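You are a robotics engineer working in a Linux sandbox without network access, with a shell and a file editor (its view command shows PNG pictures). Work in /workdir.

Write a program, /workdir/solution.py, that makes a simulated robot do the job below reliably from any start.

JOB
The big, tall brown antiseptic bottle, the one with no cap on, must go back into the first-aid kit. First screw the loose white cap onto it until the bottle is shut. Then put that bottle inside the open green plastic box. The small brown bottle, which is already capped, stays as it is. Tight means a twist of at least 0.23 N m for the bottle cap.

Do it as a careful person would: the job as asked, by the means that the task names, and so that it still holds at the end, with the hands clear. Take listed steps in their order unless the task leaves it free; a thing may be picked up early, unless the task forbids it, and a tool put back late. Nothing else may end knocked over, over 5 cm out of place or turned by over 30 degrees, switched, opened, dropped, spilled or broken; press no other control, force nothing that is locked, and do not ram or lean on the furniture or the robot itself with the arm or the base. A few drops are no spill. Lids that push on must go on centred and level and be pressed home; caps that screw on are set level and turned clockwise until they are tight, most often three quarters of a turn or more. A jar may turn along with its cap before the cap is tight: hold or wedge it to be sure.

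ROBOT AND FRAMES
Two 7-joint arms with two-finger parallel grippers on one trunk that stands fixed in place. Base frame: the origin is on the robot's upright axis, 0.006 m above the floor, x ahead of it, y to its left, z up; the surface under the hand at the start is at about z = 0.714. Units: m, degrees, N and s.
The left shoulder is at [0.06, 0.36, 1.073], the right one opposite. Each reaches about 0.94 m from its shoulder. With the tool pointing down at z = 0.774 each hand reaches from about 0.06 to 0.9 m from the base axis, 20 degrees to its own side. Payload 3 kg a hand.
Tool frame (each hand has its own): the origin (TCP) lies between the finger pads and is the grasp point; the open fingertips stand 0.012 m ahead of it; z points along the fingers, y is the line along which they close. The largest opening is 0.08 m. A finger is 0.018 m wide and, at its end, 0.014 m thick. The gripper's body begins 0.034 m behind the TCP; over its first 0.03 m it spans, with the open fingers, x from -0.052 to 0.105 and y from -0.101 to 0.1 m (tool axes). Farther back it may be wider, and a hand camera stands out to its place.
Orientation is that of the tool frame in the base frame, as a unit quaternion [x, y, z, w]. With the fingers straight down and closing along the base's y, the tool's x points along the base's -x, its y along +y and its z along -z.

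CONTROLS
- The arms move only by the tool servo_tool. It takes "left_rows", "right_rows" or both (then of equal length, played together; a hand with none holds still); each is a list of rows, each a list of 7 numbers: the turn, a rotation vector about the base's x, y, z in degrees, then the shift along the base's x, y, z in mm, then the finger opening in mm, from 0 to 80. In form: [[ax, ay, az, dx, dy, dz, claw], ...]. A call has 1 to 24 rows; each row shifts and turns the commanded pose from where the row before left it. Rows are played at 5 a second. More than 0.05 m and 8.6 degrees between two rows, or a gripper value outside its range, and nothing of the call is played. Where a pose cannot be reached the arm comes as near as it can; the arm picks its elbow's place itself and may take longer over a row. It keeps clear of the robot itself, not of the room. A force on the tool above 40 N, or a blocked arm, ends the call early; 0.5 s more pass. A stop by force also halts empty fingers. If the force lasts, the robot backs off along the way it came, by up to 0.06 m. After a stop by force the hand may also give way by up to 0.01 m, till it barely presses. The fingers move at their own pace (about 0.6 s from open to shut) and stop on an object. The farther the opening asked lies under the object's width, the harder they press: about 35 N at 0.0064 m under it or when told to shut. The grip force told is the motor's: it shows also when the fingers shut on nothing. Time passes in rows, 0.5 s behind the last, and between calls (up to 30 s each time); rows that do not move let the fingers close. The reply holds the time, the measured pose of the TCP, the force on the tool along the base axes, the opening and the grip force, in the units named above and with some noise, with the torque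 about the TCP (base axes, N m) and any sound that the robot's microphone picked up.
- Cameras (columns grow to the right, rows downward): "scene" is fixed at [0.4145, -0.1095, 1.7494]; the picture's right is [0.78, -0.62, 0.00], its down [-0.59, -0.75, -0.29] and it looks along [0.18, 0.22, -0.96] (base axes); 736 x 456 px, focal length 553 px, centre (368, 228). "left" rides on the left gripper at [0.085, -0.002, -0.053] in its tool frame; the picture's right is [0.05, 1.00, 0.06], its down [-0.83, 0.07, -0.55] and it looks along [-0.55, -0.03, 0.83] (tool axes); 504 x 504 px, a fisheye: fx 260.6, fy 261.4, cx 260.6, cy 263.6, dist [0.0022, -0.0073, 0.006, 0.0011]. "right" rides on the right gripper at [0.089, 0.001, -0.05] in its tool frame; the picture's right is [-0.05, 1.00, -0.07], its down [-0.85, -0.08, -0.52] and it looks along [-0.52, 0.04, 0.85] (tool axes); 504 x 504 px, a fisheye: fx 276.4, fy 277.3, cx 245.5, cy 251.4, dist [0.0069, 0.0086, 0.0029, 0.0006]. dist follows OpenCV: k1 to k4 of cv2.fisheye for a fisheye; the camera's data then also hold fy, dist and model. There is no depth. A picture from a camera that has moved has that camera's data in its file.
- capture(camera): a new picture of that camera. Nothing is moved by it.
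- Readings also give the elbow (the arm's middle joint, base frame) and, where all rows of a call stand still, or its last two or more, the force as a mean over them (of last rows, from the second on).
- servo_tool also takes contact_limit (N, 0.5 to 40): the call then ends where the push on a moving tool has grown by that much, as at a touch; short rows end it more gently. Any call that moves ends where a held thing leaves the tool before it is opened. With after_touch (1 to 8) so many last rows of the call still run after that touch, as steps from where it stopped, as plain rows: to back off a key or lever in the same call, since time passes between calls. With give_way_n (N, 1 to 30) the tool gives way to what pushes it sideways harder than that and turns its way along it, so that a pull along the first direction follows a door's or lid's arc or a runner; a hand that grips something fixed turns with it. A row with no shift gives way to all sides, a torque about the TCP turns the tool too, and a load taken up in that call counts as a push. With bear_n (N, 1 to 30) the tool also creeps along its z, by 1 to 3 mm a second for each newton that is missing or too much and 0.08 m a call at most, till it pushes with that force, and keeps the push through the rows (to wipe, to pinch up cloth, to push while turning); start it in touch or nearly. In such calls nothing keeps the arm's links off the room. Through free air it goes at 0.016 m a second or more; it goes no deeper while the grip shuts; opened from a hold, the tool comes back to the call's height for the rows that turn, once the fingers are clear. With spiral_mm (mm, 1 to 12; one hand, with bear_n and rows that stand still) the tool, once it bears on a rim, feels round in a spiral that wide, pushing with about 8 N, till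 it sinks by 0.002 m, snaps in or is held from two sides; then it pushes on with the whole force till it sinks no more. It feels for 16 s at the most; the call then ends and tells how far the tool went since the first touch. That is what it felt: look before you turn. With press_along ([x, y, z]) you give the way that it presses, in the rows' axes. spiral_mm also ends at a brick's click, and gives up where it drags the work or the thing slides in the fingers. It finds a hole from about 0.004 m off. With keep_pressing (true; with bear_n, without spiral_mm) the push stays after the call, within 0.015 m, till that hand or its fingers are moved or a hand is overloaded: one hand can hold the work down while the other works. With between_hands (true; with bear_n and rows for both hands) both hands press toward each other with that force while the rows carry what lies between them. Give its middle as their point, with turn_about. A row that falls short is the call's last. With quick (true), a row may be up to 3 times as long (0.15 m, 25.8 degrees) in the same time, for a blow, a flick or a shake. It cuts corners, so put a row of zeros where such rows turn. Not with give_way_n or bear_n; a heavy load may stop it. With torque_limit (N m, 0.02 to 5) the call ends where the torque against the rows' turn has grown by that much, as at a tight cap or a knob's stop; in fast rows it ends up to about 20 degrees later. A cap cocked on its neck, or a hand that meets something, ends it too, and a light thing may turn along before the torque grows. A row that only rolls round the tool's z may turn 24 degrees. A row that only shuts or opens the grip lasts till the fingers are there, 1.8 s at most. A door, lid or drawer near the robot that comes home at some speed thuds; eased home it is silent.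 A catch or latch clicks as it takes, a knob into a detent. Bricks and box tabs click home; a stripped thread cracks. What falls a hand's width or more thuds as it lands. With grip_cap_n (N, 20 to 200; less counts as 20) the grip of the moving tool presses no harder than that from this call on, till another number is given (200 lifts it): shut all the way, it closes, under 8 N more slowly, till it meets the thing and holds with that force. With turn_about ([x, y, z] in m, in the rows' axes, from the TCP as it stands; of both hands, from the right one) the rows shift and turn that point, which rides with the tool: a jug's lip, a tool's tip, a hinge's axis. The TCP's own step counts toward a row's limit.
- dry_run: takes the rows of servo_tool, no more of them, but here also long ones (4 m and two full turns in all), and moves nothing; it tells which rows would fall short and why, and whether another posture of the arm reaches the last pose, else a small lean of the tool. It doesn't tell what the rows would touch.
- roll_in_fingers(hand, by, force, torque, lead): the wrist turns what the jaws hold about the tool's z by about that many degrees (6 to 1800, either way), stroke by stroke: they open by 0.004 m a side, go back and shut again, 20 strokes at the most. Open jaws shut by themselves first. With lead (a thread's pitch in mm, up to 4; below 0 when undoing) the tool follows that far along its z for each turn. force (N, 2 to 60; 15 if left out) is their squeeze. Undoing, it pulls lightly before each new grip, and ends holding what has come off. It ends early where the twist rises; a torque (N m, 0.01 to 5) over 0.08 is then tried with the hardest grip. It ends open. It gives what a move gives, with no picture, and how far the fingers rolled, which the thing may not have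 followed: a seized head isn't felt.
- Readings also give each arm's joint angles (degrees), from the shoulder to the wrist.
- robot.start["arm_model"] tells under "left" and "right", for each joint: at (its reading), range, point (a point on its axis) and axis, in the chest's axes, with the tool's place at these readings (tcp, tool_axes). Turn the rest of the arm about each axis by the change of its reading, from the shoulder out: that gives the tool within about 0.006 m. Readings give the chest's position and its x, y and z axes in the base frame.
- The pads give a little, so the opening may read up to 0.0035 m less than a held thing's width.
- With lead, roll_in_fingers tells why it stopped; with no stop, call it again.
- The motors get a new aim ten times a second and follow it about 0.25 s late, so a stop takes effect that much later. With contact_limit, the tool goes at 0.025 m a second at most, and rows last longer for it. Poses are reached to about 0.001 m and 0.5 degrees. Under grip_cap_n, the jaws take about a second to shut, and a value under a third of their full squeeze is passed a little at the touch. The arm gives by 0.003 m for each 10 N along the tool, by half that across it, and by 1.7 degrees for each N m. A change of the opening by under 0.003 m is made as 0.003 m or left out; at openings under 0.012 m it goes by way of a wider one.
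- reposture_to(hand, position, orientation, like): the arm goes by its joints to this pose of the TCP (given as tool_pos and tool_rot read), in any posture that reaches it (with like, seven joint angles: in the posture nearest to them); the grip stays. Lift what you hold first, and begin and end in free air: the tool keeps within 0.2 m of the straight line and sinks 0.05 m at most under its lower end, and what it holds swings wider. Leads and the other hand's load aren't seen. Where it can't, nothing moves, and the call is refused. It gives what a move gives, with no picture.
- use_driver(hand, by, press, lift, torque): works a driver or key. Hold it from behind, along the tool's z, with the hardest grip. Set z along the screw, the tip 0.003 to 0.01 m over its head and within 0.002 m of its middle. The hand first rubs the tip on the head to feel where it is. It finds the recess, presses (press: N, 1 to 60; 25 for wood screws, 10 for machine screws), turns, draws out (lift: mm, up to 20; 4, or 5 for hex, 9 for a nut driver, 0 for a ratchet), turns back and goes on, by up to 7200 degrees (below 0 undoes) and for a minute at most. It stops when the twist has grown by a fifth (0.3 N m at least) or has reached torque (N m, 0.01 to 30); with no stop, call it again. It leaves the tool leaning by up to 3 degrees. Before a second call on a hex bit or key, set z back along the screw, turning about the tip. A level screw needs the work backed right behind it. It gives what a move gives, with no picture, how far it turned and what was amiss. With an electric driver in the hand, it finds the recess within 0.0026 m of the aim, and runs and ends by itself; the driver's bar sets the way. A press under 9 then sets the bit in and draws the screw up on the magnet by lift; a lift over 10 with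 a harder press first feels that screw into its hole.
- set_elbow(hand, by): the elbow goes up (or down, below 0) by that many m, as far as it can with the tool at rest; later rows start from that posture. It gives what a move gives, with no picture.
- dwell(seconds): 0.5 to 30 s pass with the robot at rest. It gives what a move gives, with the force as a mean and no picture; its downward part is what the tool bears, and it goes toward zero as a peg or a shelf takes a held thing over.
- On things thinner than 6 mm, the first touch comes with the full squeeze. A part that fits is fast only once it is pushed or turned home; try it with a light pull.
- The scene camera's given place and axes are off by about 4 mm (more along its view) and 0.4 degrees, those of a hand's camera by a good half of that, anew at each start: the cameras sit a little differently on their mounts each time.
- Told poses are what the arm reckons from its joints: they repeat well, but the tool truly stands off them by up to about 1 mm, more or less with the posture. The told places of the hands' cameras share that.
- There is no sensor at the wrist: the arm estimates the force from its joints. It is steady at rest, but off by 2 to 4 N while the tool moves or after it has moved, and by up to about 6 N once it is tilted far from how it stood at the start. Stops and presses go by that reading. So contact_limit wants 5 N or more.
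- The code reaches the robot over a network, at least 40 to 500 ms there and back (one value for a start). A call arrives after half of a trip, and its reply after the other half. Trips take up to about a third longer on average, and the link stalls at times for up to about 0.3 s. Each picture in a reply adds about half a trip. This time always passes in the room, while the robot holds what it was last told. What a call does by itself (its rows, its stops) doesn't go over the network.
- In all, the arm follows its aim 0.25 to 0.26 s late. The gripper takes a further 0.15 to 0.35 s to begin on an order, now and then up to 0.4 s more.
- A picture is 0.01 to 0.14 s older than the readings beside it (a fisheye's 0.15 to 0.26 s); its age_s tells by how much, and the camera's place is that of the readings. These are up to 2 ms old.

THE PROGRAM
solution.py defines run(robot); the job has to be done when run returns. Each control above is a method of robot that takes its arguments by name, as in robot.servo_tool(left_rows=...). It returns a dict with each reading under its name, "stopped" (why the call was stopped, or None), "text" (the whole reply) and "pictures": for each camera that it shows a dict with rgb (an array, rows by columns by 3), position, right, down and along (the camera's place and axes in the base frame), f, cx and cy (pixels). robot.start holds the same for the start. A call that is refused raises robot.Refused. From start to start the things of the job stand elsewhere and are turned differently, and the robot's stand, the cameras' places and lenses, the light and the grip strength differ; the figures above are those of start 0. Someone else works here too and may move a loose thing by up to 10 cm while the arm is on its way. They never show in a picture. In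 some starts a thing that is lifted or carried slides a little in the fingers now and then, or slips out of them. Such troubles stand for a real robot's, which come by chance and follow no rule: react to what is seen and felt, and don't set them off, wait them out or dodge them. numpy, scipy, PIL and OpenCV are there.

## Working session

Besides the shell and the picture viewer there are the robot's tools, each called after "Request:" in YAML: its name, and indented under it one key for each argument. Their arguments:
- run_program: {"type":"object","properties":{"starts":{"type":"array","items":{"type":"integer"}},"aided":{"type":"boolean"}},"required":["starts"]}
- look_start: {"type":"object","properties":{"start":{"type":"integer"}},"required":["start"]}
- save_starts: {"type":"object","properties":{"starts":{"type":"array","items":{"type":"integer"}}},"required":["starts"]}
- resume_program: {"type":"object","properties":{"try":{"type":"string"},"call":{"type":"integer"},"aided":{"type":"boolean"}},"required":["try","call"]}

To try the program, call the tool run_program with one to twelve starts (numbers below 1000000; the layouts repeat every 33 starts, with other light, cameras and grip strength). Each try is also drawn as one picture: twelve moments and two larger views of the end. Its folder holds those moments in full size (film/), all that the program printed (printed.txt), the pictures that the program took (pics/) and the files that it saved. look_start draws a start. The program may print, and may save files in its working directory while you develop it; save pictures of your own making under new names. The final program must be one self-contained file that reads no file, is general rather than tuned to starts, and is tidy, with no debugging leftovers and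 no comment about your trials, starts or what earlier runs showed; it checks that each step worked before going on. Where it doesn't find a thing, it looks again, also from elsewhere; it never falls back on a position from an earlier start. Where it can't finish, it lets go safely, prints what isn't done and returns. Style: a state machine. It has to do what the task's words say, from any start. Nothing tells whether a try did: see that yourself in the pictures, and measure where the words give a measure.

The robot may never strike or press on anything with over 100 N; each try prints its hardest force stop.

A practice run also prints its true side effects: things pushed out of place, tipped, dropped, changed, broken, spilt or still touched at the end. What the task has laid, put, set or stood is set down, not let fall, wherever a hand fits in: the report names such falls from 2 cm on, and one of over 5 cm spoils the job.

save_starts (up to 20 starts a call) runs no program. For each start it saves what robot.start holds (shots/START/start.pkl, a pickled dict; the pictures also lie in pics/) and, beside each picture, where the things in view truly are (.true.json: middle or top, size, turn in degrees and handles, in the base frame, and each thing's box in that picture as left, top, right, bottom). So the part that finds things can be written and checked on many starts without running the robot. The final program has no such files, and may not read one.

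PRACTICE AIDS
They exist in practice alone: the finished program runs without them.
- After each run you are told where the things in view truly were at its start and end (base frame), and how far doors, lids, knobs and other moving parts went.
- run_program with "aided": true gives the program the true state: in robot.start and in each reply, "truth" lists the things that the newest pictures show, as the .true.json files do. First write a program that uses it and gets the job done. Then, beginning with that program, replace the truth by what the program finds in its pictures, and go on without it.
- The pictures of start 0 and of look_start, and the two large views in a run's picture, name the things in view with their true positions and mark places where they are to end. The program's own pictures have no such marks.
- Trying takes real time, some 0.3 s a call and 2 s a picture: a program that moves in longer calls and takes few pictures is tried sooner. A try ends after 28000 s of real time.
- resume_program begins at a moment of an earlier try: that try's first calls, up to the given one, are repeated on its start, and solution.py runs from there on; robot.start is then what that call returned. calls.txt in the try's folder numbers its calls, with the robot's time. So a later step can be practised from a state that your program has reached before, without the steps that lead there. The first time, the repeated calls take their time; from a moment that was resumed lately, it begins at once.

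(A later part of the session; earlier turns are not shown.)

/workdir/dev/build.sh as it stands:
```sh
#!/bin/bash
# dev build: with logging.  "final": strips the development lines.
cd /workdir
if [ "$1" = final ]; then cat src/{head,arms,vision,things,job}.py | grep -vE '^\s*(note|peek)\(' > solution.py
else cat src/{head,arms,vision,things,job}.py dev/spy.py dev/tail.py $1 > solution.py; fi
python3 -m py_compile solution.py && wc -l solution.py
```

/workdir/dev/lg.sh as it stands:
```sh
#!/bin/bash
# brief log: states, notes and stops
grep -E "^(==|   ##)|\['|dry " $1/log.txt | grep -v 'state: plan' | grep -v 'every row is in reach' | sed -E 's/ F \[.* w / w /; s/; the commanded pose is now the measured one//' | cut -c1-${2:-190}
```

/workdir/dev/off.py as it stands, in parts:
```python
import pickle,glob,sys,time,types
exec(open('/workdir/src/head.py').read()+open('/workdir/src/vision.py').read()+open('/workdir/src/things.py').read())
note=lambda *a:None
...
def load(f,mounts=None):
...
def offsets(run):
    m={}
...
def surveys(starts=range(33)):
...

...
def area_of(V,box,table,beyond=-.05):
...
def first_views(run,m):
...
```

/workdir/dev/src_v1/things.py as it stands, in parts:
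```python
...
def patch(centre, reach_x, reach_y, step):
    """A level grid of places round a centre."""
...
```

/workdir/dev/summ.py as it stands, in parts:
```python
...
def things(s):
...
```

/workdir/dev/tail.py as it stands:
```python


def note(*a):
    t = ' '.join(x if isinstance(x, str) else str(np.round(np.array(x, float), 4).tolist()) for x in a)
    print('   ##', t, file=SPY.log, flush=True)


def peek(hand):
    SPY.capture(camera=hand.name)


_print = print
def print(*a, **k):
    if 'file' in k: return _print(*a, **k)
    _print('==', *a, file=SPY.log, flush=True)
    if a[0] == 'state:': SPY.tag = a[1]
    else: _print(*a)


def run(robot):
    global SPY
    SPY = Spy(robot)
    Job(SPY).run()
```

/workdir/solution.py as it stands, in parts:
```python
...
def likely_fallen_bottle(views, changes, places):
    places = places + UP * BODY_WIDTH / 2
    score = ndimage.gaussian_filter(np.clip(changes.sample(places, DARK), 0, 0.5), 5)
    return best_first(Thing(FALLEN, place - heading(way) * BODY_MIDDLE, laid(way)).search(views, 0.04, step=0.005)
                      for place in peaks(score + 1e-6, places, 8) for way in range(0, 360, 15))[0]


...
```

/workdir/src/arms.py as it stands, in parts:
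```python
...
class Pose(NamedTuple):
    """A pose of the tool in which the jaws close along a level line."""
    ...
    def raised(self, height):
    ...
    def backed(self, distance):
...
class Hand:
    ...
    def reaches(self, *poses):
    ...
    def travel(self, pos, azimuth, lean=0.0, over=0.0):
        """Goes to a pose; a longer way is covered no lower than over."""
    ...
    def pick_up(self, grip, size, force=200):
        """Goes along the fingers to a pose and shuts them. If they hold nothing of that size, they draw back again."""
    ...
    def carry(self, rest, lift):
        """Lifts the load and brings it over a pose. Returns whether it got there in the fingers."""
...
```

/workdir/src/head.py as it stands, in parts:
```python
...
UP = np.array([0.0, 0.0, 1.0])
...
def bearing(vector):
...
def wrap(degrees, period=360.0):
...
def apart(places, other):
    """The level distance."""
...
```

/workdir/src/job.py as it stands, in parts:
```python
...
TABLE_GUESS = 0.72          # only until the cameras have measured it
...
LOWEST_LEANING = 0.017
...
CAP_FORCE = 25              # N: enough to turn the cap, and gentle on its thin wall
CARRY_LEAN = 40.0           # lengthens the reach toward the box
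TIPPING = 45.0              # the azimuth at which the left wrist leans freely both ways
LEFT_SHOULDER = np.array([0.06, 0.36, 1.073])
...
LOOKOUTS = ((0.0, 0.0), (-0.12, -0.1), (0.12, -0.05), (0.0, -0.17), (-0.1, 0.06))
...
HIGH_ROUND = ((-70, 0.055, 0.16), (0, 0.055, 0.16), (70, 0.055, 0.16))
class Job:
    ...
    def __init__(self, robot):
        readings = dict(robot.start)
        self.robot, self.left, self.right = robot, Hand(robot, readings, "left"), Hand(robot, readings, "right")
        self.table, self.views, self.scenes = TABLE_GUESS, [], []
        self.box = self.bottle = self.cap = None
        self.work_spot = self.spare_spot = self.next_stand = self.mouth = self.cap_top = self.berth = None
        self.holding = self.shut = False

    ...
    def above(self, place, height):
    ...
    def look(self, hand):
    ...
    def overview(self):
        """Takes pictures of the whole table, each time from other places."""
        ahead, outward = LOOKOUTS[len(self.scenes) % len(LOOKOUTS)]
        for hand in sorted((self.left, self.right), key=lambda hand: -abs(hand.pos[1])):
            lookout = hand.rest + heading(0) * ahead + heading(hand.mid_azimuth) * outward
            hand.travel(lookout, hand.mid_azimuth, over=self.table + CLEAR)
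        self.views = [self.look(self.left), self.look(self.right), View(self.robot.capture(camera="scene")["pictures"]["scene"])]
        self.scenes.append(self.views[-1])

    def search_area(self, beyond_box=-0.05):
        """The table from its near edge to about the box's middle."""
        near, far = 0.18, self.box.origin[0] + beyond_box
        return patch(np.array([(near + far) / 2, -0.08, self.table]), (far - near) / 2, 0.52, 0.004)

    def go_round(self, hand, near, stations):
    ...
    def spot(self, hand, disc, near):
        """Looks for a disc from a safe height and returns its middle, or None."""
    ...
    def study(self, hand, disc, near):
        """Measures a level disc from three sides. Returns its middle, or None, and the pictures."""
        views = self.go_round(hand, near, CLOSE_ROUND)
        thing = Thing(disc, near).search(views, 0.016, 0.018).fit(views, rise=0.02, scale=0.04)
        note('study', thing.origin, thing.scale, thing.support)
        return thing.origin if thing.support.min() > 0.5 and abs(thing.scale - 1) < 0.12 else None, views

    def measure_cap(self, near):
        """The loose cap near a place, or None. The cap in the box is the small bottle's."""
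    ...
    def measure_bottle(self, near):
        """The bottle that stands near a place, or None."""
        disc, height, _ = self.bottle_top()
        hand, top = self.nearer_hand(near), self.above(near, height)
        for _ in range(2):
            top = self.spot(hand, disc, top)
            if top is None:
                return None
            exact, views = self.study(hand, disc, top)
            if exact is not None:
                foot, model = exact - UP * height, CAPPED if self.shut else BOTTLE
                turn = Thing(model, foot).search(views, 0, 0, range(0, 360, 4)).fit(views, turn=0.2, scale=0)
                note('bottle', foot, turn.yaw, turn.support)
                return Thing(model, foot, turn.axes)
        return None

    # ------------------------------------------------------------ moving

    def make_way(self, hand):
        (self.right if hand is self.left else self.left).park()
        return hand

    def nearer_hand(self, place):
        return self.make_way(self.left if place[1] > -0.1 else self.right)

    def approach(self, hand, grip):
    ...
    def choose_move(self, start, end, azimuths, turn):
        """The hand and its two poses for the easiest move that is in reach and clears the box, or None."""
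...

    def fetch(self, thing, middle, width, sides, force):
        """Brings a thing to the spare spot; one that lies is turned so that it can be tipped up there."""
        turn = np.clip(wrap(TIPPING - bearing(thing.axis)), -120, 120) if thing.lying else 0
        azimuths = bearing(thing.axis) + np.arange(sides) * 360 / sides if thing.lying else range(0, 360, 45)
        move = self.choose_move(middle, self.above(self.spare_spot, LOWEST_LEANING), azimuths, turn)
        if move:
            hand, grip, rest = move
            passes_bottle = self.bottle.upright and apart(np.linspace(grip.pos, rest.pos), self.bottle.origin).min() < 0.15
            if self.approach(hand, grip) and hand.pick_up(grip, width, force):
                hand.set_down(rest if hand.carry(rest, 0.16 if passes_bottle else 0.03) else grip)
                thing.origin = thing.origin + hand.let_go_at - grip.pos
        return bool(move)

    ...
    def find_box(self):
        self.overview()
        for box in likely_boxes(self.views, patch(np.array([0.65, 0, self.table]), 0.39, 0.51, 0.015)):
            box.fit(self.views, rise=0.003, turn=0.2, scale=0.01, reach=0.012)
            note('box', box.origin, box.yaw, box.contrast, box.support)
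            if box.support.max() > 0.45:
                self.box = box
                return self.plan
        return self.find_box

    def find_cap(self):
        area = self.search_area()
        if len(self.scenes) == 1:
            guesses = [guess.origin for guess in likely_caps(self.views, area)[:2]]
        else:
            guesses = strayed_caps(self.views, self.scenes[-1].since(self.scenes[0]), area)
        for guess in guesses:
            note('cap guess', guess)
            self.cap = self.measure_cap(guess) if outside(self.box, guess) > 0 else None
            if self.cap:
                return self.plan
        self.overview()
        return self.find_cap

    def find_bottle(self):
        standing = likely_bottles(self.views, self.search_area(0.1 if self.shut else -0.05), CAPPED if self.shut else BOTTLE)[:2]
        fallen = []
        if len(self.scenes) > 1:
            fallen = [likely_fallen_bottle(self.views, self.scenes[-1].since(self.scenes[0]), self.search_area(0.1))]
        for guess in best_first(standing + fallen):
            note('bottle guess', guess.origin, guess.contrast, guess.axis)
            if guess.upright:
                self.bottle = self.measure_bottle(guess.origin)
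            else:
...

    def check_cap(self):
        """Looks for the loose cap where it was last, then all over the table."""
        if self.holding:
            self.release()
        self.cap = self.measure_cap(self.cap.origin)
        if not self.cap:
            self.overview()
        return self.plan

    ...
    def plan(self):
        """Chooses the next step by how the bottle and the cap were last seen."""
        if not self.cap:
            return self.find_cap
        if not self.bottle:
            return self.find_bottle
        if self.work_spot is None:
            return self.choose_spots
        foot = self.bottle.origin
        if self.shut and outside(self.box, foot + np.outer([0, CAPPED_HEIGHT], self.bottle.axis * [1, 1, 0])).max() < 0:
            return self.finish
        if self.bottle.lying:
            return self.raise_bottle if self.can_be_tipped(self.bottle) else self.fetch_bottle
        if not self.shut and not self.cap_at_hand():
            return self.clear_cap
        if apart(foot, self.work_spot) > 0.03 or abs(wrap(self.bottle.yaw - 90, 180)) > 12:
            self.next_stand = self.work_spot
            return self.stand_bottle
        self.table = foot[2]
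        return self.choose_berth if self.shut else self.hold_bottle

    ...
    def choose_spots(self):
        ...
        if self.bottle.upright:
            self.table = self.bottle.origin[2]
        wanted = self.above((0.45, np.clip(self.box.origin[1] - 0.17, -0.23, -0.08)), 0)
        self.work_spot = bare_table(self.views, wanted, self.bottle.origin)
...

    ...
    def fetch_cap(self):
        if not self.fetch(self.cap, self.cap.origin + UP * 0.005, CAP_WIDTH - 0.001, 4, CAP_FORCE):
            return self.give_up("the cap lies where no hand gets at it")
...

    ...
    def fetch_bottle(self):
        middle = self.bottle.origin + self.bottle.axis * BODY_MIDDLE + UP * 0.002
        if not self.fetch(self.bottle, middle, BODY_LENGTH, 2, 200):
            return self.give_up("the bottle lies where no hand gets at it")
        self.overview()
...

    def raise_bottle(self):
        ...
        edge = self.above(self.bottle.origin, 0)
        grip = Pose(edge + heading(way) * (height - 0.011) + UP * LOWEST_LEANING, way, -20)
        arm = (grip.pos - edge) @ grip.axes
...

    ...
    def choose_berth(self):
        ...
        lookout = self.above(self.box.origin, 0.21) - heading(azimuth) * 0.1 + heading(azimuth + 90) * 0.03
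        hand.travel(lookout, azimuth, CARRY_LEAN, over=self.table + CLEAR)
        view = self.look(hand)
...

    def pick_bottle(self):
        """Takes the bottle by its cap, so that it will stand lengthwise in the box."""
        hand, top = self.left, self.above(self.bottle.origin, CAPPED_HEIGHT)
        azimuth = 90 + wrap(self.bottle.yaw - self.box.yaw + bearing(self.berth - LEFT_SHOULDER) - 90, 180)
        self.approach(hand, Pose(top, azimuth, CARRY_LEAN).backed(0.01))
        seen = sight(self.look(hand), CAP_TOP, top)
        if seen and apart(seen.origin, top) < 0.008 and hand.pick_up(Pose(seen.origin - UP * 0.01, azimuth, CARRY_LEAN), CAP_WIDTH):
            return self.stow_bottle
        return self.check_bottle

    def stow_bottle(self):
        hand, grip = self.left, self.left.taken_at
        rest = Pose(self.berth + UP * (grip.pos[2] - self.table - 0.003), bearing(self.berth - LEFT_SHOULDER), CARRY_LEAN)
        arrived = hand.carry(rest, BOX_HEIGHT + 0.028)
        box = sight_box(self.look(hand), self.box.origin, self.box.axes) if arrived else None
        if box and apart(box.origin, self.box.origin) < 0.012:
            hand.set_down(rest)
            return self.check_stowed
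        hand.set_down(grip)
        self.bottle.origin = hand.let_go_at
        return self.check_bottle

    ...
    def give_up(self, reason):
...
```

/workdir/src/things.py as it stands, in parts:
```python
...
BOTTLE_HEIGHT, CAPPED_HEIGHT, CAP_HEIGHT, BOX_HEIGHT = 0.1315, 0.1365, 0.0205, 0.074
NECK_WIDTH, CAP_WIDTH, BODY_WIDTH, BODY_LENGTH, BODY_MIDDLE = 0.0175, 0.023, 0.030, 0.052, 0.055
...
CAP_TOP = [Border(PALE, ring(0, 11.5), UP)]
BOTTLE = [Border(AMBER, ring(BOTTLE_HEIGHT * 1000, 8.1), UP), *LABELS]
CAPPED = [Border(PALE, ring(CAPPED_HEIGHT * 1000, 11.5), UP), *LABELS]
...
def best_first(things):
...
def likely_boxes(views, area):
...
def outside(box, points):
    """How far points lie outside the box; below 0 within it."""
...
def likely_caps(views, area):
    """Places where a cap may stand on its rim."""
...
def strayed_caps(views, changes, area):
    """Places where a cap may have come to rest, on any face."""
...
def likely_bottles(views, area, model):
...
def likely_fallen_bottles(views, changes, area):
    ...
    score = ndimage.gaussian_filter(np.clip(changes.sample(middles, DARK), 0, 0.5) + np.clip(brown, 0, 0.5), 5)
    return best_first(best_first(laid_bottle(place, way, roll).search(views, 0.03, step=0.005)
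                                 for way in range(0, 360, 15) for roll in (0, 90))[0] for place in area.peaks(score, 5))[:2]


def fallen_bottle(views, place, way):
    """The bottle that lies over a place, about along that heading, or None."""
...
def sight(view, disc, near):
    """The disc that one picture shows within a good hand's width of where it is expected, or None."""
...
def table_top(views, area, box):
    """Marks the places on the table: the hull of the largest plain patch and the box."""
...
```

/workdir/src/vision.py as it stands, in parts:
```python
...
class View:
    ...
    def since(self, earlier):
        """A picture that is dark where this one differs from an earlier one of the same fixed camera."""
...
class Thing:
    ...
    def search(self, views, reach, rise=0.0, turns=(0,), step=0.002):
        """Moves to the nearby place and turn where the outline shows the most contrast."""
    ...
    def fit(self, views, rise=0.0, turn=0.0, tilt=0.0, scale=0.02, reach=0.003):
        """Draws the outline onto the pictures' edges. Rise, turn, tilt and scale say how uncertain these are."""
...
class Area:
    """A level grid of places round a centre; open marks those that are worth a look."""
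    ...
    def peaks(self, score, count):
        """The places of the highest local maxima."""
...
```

View /tmp/a.png

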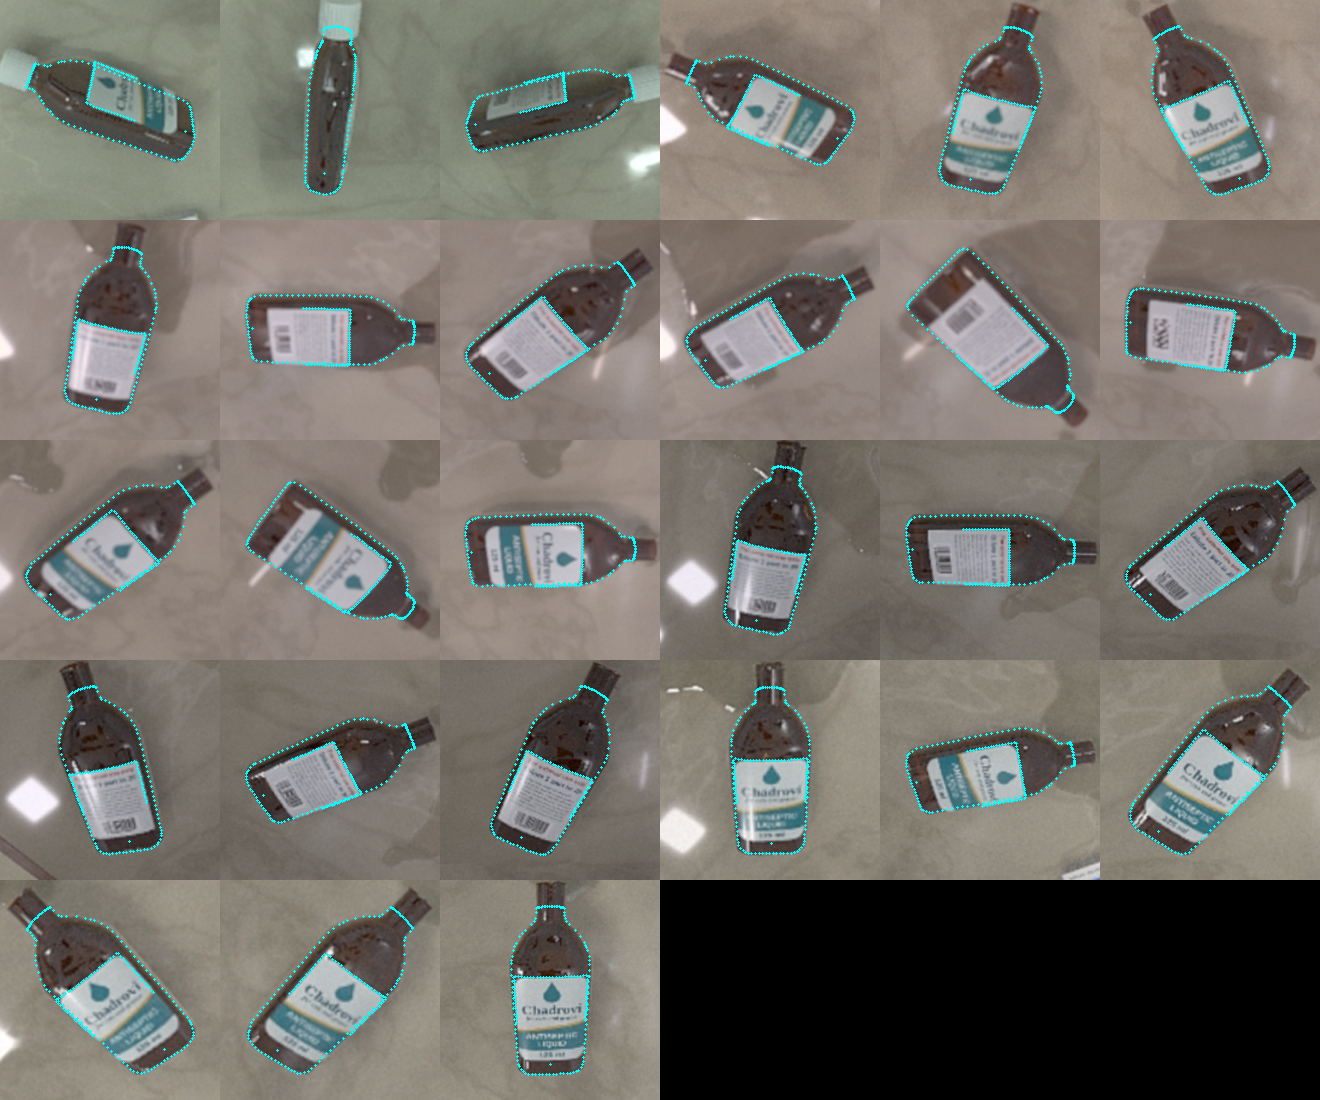

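```bash
cd /workdir && python3 - <<'E'
def sub(s,a,b):
    assert s.count(a)==1,(s.count(a),a)
    return s.replace(a,b)
p='src/things.py';s=open(p).read()
s=sub(s,"search(views, 0.03, step=0.005)","search(views, 0.04, step=0.005)")
s=sub(s,"area.peaks(score, 5))[:2]","area.peaks(score, 8))[:2]")
open(p,'w').write(s)
p='src/job.py';s=open(p).read()
s=sub(s,'''        self.table, self.views, self.scenes = TABLE_GUESS, [], []
''','''        self.table, self.views, self.looks = TABLE_GUESS, [], 0
        self.first_views = self.table_top = None
''')
s=sub(s,'''        """Takes pictures of the whole table, each time from other places."""
        ahead, outward = LOOKOUTS[len(self.scenes) % len(LOOKOUTS)]
''','''        """Takes pictures of the whole table; within one search, each time from other places."""
        ahead, outward = LOOKOUTS[self.looks % len(LOOKOUTS)]
''')
s=sub(s,'''        self.scenes.append(self.views[-1])

    def search_area(self, beyond_box=-0.05):
        """The table from its near edge to about the box's middle."""
        near, far = 0.18, self.box.origin[0] + beyond_box
        return patch(np.array([(near + far) / 2, -0.08, self.table]), (far - near) / 2, 0.52, 0.004)
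''','''        self.first_views, self.looks = self.first_views or self.views, self.looks + 1

    def changes(self):
        """What the scene camera shows as changed since its first picture, or None if that is the only one."""
        return None if self.views is self.first_views else self.views[-1].since(self.first_views[-1])

    def search_area(self):
        """The table. The box is left out until the bottle may be in it."""
        area = copy(self.table_top)
        area.places = area.places * [1, 1, 0] + UP * self.table
        area.open = area.open & (self.shut | (outside(self.box, area.places) > 0))
        return area
''')
s=sub(s,"thing.support.min() > 0.5 and abs","thing.support.min() > 0.5 and thing.support.mean() > 0.72 and abs")
s=sub(s,'''        hand, top = self.nearer_hand(near), self.above(near, height)
        for _ in range(2):
            top = self.spot(hand, disc, top)
''','''        hand = self.nearer_hand(near)
        for _ in range(2):
            top = self.spot(hand, disc, self.above(near, height))
''')
s=sub(s,"likely_boxes(self.views, patch(np.array([0.65, 0, self.table]), 0.39, 0.51, 0.015))","likely_boxes(self.views, Area(self.above((0.65, 0), 0), 0.39, 0.51, 0.015))")
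s=sub(s,'''                self.box = box
                return self.plan
        return self.find_box
''','''                self.box = box
                return self.plan if self.table_top else self.find_table
        return self.find_box

    def find_table(self):
        near, far = 0.18, self.box.origin[0] + 0.1
        self.table_top = Area(self.above(((near + far) / 2, -0.08), 0), (far - near) / 2, 0.52, 0.004)
        self.table_top.open = table_top(self.views, self.table_top, self.box)
        return self.plan
''')
a=s.index("    def find_cap(self):");b=s.index("    def check_cap(self):")
s=s[:a]+'''    def find_cap(self):
        area, changes = self.search_area(), self.changes()
        for guess in strayed_caps(self.views, changes, area) if changes else likely_caps(self.views, area):
            note('cap guess', guess)
            self.cap = self.measure_cap(guess)
            if self.cap:
                return self.plan
        self.overview()
        return self.find_cap

    def find_bottle(self):
        area, changes = self.search_area(), self.changes()
        standing = likely_bottles(self.views, area, CAPPED if self.shut else BOTTLE)
        fallen = likely_fallen_bottles(self.views, changes, area) if changes else []
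        for guess in best_first(standing + fallen):
            note('bottle guess', guess.origin, guess.contrast, guess.axis)
            self.bottle = self.measure_bottle(guess.origin) if guess.upright else self.measure_fallen_bottle(guess)
            if self.bottle:
                return self.plan
        self.overview()
        return self.find_bottle

'''+s[b:]
s=sub(s,'''    # ------------------------------------------------------------ moving
''','''    def measure_fallen_bottle(self, guess):
        middle = guess.origin + guess.axis * BODY_MIDDLE
        views = self.go_round(self.nearer_hand(middle), middle, HIGH_ROUND)
        return fallen_bottle(views, self.above(middle, 0), bearing(guess.axis))

    # ------------------------------------------------------------ moving
''')
s=sub(s,'''        if self.work_spot is None:
            return self.choose_spots
        foot = self.bottle.origin
''','''        foot, self.looks = self.bottle.origin, 0
        if self.work_spot is None:
            return self.choose_spots
''')
s=sub(s,"-0.23, -0.08","-0.2, -0.08")
s=sub(s,"def fetch(self, thing, middle, width, sides, force):","def fetch(self, thing, middle, height, width, sides, force):")
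s=sub(s,"self.choose_move(middle, self.above(self.spare_spot, LOWEST_LEANING), azimuths, turn)","self.choose_move(middle, self.above(self.spare_spot, height), azimuths, turn)")
s=sub(s,"self.cap.origin + UP * 0.005, CAP_WIDTH","self.cap.origin + UP * 0.005, LOWEST_LEANING, CAP_WIDTH")
s=sub(s,'''        if not self.fetch(self.bottle, middle, BODY_LENGTH, 2, 200):
''','''        depth, width = lying_size(self.bottle)
        if not self.fetch(self.bottle, middle, depth / 2 + 0.002, width, 2, 200):
''')
s=sub(s,"+ UP * LOWEST_LEANING, way, -20)","+ UP * (lying_size(self.bottle)[0] / 2 + 0.002), way, -20)")
a=s.index("    def pick_bottle(self):");b=s.index("        arrived = hand.carry(rest, BOX_HEIGHT")
s=s[:a]+'''    def pick_bottle(self):
        """Takes the bottle by its cap, so that it will stand lengthwise in the box."""
        hand, top = self.left, self.above(self.bottle.origin, CAPPED_HEIGHT)
        for lean, swing in CARRYING:
            self.stow = Pose(self.berth + UP * (CAPPED_HEIGHT - 0.013), bearing(self.berth - LEFT_SHOULDER) + swing, lean)
            grip = Pose(top - UP * 0.01, self.stow.azimuth + 90 + wrap(self.bottle.yaw - self.box.yaw - 90, 180), lean)
            if hand.reaches(grip.backed(0.08).raised(0.02), grip.raised(OVER_RIM), self.stow.raised(OVER_RIM), self.stow):
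                break
        else:
            return self.give_up("the box is out of reach")
        note('carrying', lean, swing)
        self.approach(hand, grip.backed(0.01).raised(0.01))
        seen = sight(self.look(hand), CAP_TOP, top)
        if seen and apart(seen.origin, top) < 0.008 and hand.pick_up(grip._replace(pos=seen.origin - UP * 0.01), CAP_WIDTH):
            return self.stow_bottle
        return self.check_bottle

    def stow_bottle(self):
        hand, grip, rest = self.left, self.left.taken_at, self.stow
'''+s[b:]
s=sub(s,"hand.carry(rest, BOX_HEIGHT + 0.028)","hand.carry(rest, OVER_RIM)")
s=sub(s,"self.cap_top = self.berth = None","self.cap_top = self.berth = self.stow = None")
s=sub(s,'''CARRY_LEAN = 40.0           # lengthens the reach toward the box
''','''OVER_RIM = BOX_HEIGHT + 0.028
CARRYING = ((40, 0), (30, 0), (40, -12), (50, 0), (30, 12), (20, 0), (50, -15))   # lean and swing; a lean lengthens the reach
''')
s=sub(s,"hand.travel(lookout, azimuth, CARRY_LEAN,","hand.travel(lookout, azimuth, 40,")
open(p,'w').write(s)
E
grep -n "scenes\|patch(\|CARRY_LEAN" src/*.py; dev/build.sh; for r in runs/01[78]_*; do awk '/state: pick_bottle/{f=1} /state: check_stowed/{f=0} f' $r/log.txt | grep -oE 'q \[.*' | sed -n '1p;8,12p' | cut -c1-60 | tr '\n' ' '; echo; done; dev/lg.sh runs/018_start2005 | sed -n '/check_shut/,$p'
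cat > /tmp/t.py <<'E'
exec(open('/workdir/dev/off.py').read())
np.set_printoptions(precision=3)
for run in sorted(glob.glob('runs/014_*')):
    m=offsets(run);V,box=first_views(run,m);A=area_of(V,box,.72,.1);A.open&=outside(box,A.places)>0
    print(run[-4:],[g[:2] for g in likely_caps(V,A)],[(g.origin[:2],round(float(g.contrast),1)) for g in likely_bottles(V,A,BOTTLE)])
for n,V,T in surveys([]):
    box=likely_boxes(V,Area(np.array([.65,0,.72]),.39,.51,.015))[0].fit(V,rise=.003,turn=.2,scale=.01,reach=.012)
    A=area_of(V,box,.72,.1);A.open&=outside(box,A.places)>0
    print(n,[round(float(apart(g,T['c']['foot'])),3) for g in likely_caps(V,A)],[(round(float(apart(g.origin,T['b']['foot'])),3),round(float(g.contrast),1)) for g in likely_bottles(V,A,BOTTLE)])
E
python3 /tmp/t.py
```

```text
1207 solution.py
q [1, 23, 10, 120, -44, -3, -145]  q [70, 38, -15, 98, -23, 70, -41]  q [70, 38, -15, 98, -23, 70, -41]  q [73, 29, -17, 97, -23, 80, -45]  q [23, 30, -6, 106, -41, 4, -129]  q [3, 35, 13, 100, -35, 5, -152]  
q [-3, 22, 7, 120, -68, -5, -122]  q [48, 39, 10, 97, -38, 76, -32]  q [48, 39, 10, 97, -38, 76, -32]  q [47, 29, 12, 97, -35, 84, -37]  q [13, 25, 0, 112, -70, 10, -98]  q [-7, 33, 17, 105, -55, 4, -135]  
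q [-3, 40, 27, 96, -53, 10, -144]  q [56, 56, 11, 64, -38, 90, -38]  q [56, 56, 11, 64, -38, 90, -38]  q [56, 49, 12, 62, -37, 98, -43]  q [19, 42, 12, 84, -58, 27, -110]  q [3, 57, 29, 66, -46, 24, -155]  
q [-5, 26, 19, 115, -63, 0, -129]  q [47, 44, 14, 86, -39, 83, -32]  q [47, 44, 14, 86, -39, 83, -32]  q [47, 36, 16, 85, -37, 91, -37]  q [29, 25, 12, 107, -60, 49, -71]  q [0, 37, 19, 97, -57, 10, -130]  
q [21, 34, 0, 102, 10, 2, -191]  q [100, 70, -62, 78, 25, 84, -63]  q [100, 70, -62, 78, 25, 84, -63]  q [102, 62, -66, 77, 20, 91, -65]  q [96, 56, -65, 98, 15, 45, -105]  q [55, 47, -36, 90, 16, 13, -159]  
q [0, 27, 12, 114, -46, -1, -144]  q [64, 38, -7, 97, -27, 72, -38]  q [64, 38, -7, 97, -27, 72, -38]  q [64, 29, -7, 96, -28, 82, -43]  q [51, 23, -13, 111, -50, 42, -74]  q [14, 34, 2, 99, -44, 8, -131]  
q [6, 43, 21, 91, -44, 9, -150]  q [21, -9, -13, 122, -2, 67, -81]  q [14, -11, 4, 152, 1, 38, -72]  q [14, -11, 4, 152, 1, 38, -72]  q [8, -16, 7, 156, 3, 39, -37]  q [8, -16, 7, 156, 3, 39, -37]  
q [0, 40, 26, 98, -58, 8, -140]  q [6, -9, 0, 121, 0, 67, -83]  q [15, -11, 3, 152, 1, 38, -72]  q [15, -11, 3, 152, 1, 38, -72]  q [9, -17, 6, 156, 3, 39, -36]  q [9, -16, 6, 156, 3, 39, -36]  
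q [-5, 24, 18, 118, -64, -1, -129]  q [47, 41, 14, 92, -42, 79, -34]  q [47, 41, 14, 92, -42, 79, -34]  q [47, 34, 16, 92, -40, 84, -38] ['heard: thud', 'stopped in q [47, 34, 16, 92, -40, 84, -38]  q [47, 38, 15, 92, -41, 81, -35]  
== state: check_shut
   ## study [0.4518, -0.2308, 0.8494] 1.0195 [1.0, 0.8958, 0.9583]
   ## shut [-0.7909, -1.51, 3.8062]
== state: choose_berth
   ## box [0.837, -0.083, 0.7134] -5.6077 [0.8958] 0.9962
   ## berth [0.006, 0.0339, 0.003]
== state: pick_bottle
185 279.1 servo l {} [0.4598, -0.252, 0.9425] w 0.0801 0.0 q [67, 72, -6, 24, -27, 106, -58] ['left hand out of reach, approached as far as the arm can: row 12 (row 12: the arm is stretched;
188 281.9 servo l {} [0.4517, -0.2484, 0.9067] w 0.053 0.0 q [68, 74, -6, 25, -25, 105, -53] ['left hand out of reach, approached as far as the arm can: row 2 (row 2: the arm is stretched; s
190 284.2 servo l {} [0.4495, -0.2495, 0.9092] w 0.077 0.1 q [68, 74, -6, 25, -25, 105, -53] ['left hand out of reach, approached as far as the arm can: row 1 (row 1: the arm is stretched; s
== state: check_bottle
   ## study [0.4509, -0.2303, 0.8491] 1.0063 [0.9583, 0.9583, 1.0]
   ## bottle [0.4509, -0.2303, 0.7126] 88.5944 [0.8846, 0.9057, 1.0]
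== state: choose_berth
   ## box [0.8369, -0.0832, 0.7126] -5.6265 [0.8958] 0.9984
   ## berth [0.006, 0.0339, 0.003]
== state: pick_bottle
212 320.0 servo l {} [0.4554, -0.255, 0.9419] w 0.0801 0.0 q [75, 72, -32, 28, -4, 103, -62] ['left hand out of reach, approached as far as the arm can: row 13 (row 13: the arm is stretched;
== state: stow_bottle
   ## box [0.8376, -0.0837, 0.7126] -5.8898 [0.85] 1.0008
== state: check_stowed
== state: finish
== Done: the bottle is shut and in the box.
2000 [array([0.516, 0.123]), array([ 0.745, -0.081])] [(array([0.371, 0.102]), 4.9), (array([0.722, 0.232]), 3.2)]
2001 [array([0.508, 0.179]), array([ 0.27 , -0.096])] [(array([ 0.605, -0.004]), 4.1), (array([ 0.253, -0.042]), 2.8)]
2002 [array([0.516, 0.08 ]), array([ 0.87 , -0.102])] [(array([0.363, 0.017]), 4.7), (array([0.715, 0.213]), 3.0)]
2003 [array([0.588, 0.088]), array([ 0.945, -0.129])] [(array([0.5  , 0.045]), 5.5), (array([ 0.305, -0.215]), 2.7)]
2004 [array([0.548, 0.12 ]), array([ 0.666, -0.064])] [(array([ 0.517, -0.234]), 3.9), (array([0.732, 0.237]), 3.2)]
2005 [array([ 0.576, -0.024]), array([0.851, 0.062])] [(array([ 0.464, -0.052]), 5.1), (array([0.774, 0.058]), 3.1)]
2006 [array([0.56 , 0.012]), array([0.816, 0.076])] [(array([ 0.306, -0.124]), 3.8), (array([ 0.24 , -0.029]), 2.8)]
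2007 [array([0.64 , 0.075]), array([0.893, 0.112])] [(array([ 0.687, -0.101]), 4.6), (array([ 0.956, -0.496]), 1.8)]
2008 [array([0.576, 0.107]), array([0.809, 0.237])] [(array([ 0.656, -0.227]), 4.8), (array([0.309, 0.163]), 2.4)]
2009 [array([0.592, 0.024]), array([ 0.666, -0.149])] [(array([ 0.45 , -0.291]), 4.4), (array([0.546, 0.146]), 2.3)]
2010 [array([0.509, 0.096]), array([0.608, 0.125])] [(array([ 0.251, -0.007]), 3.0), (array([0.251, 0.19 ]), 2.9)]
2011 [array([0.504, 0.12 ]), array([0.753, 0.206])] [(array([ 0.453, -0.032]), 5.0), (array([0.722, 0.231]), 3.7)]
100 [0.002, 0.286] [(0.001, 6.1), (0.044, 3.1)]
114 [0.004, 0.258] [(0.003, 4.6), (0.037, 3.6)]
116 [0.296, 0.004] [(0.002, 5.4), (0.262, 2.6)]
129 [0.001, 0.103] [(0.004, 3.6), (0.056, 3.0)]
151 [0.003, 0.275] [(0.0, 5.7), (0.282, 2.9)]
159 [0.0, 0.249] [(0.002, 4.9), (0.265, 3.3)]
205 [0.001, 0.275] [(0.007, 3.6), (0.476, 2.7)]
317 [0.006, 0.311] [(0.008, 3.5), (0.367, 2.6)]
423 [0.001, 0.228] [(0.001, 4.5), (0.431, 2.4)]
555 [0.003, 0.287] [(0.003, 4.8), (0.26, 2.8)]
```

```bash
cd /workdir && python3 - <<'E'
import json,glob
seen={}
for f in glob.glob('shots/[0-9]/pics/*.true.json'):
    J=json.load(open(f));J=J if isinstance(J,list) else J.get('things',J)
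    for t in J: seen.setdefault(t['name'],t)
for k,t in seen.items(): print(k,t['centre'],t['size'],t['tilt'])
E
python3 dev/sn.py /tmp/a.png 3 0.9 $(ls runs/018_start2003/snap*check_cap* | head -3) $(ls runs/018_start2003/snap*seat_cap*) runs/018_start2003/snap*choose_berth*
```

```text
antiseptic bottle [0.573, -0.061, 0.795] [0.053, 0.031, 0.132] 0
first-aid box [0.82, 0.015, 0.766] [0.145, 0.237, 0.074] 0
bottle cap [0.555, 0.044, 0.74] [0.023, 0.023, 0.021] 0
tablet strip [0.696, 0.121, 0.732] [0.069, 0.091, 0.005] 0
tape spool [0.754, 0.149, 0.743] [0.039, 0.039, 0.026] 0
plaster pack [0.74, -0.177, 0.735] [0.063, 0.105, 0.01] 0
short tablet strip [0.754, 0.067, 0.748] [0.031, 0.046, 0.004] 96Traceback (most recent call last):
  File "<stdin>", line 6, in <module>
KeyError: 'size'
```

View /tmp/a.png

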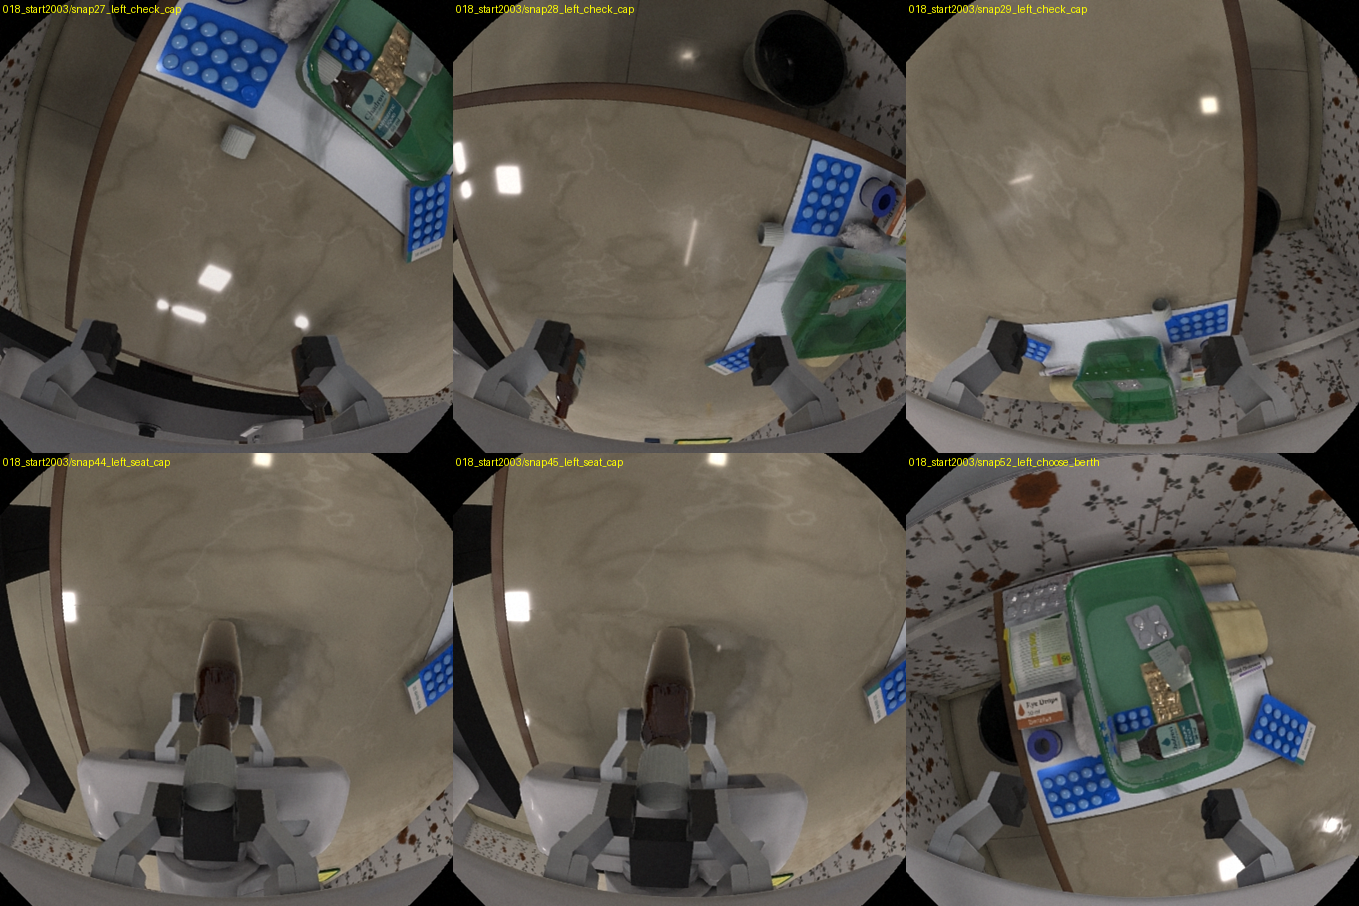

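```bash
cd /workdir && cat > dev/ed.py <<'E'
class F:
    def __init__(s,n): s.p=f'/workdir/src/{n}.py'
    def __enter__(s): s.t=open(s.p).read();return s
    def __exit__(s,e,*a):
        if not e: open(s.p,'w').write(s.t)
    def __call__(s,a,b):
        assert s.t.count(a)==1,(s.t.count(a),a)
        s.t=s.t.replace(a,b)
    def span(s,a,b,new):
        i=s.t.index(a);j=s.t.index(b,i) if b else len(s.t);s.t=s.t[:i]+new+s.t[j:]
E
python3 - <<'E'
exec(open('/workdir/dev/ed.py').read())
with F('job') as f:
    f('''        """The table. The box is left out until the bottle may be in it."""
        area = copy(self.table_top)
        area.places = area.places * [1, 1, 0] + UP * self.table
        area.open = area.open & (self.shut | (outside(self.box, area.places) > 0))
''','''        """The table. Until the bottle may have come there, the box is left out, and at first what lies round it."""
        area = copy(self.table_top)
        area.places = area.places * [1, 1, 0] + UP * self.table
        if not self.shut:
            in_front = area.places[..., 0] < self.box.origin[0] - 0.05
            area.open = area.open & (outside(self.box, area.places) > 0) & (in_front | (self.looks > 1))
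''')
E
dev/build.sh
```

```text
1209 solution.py
```

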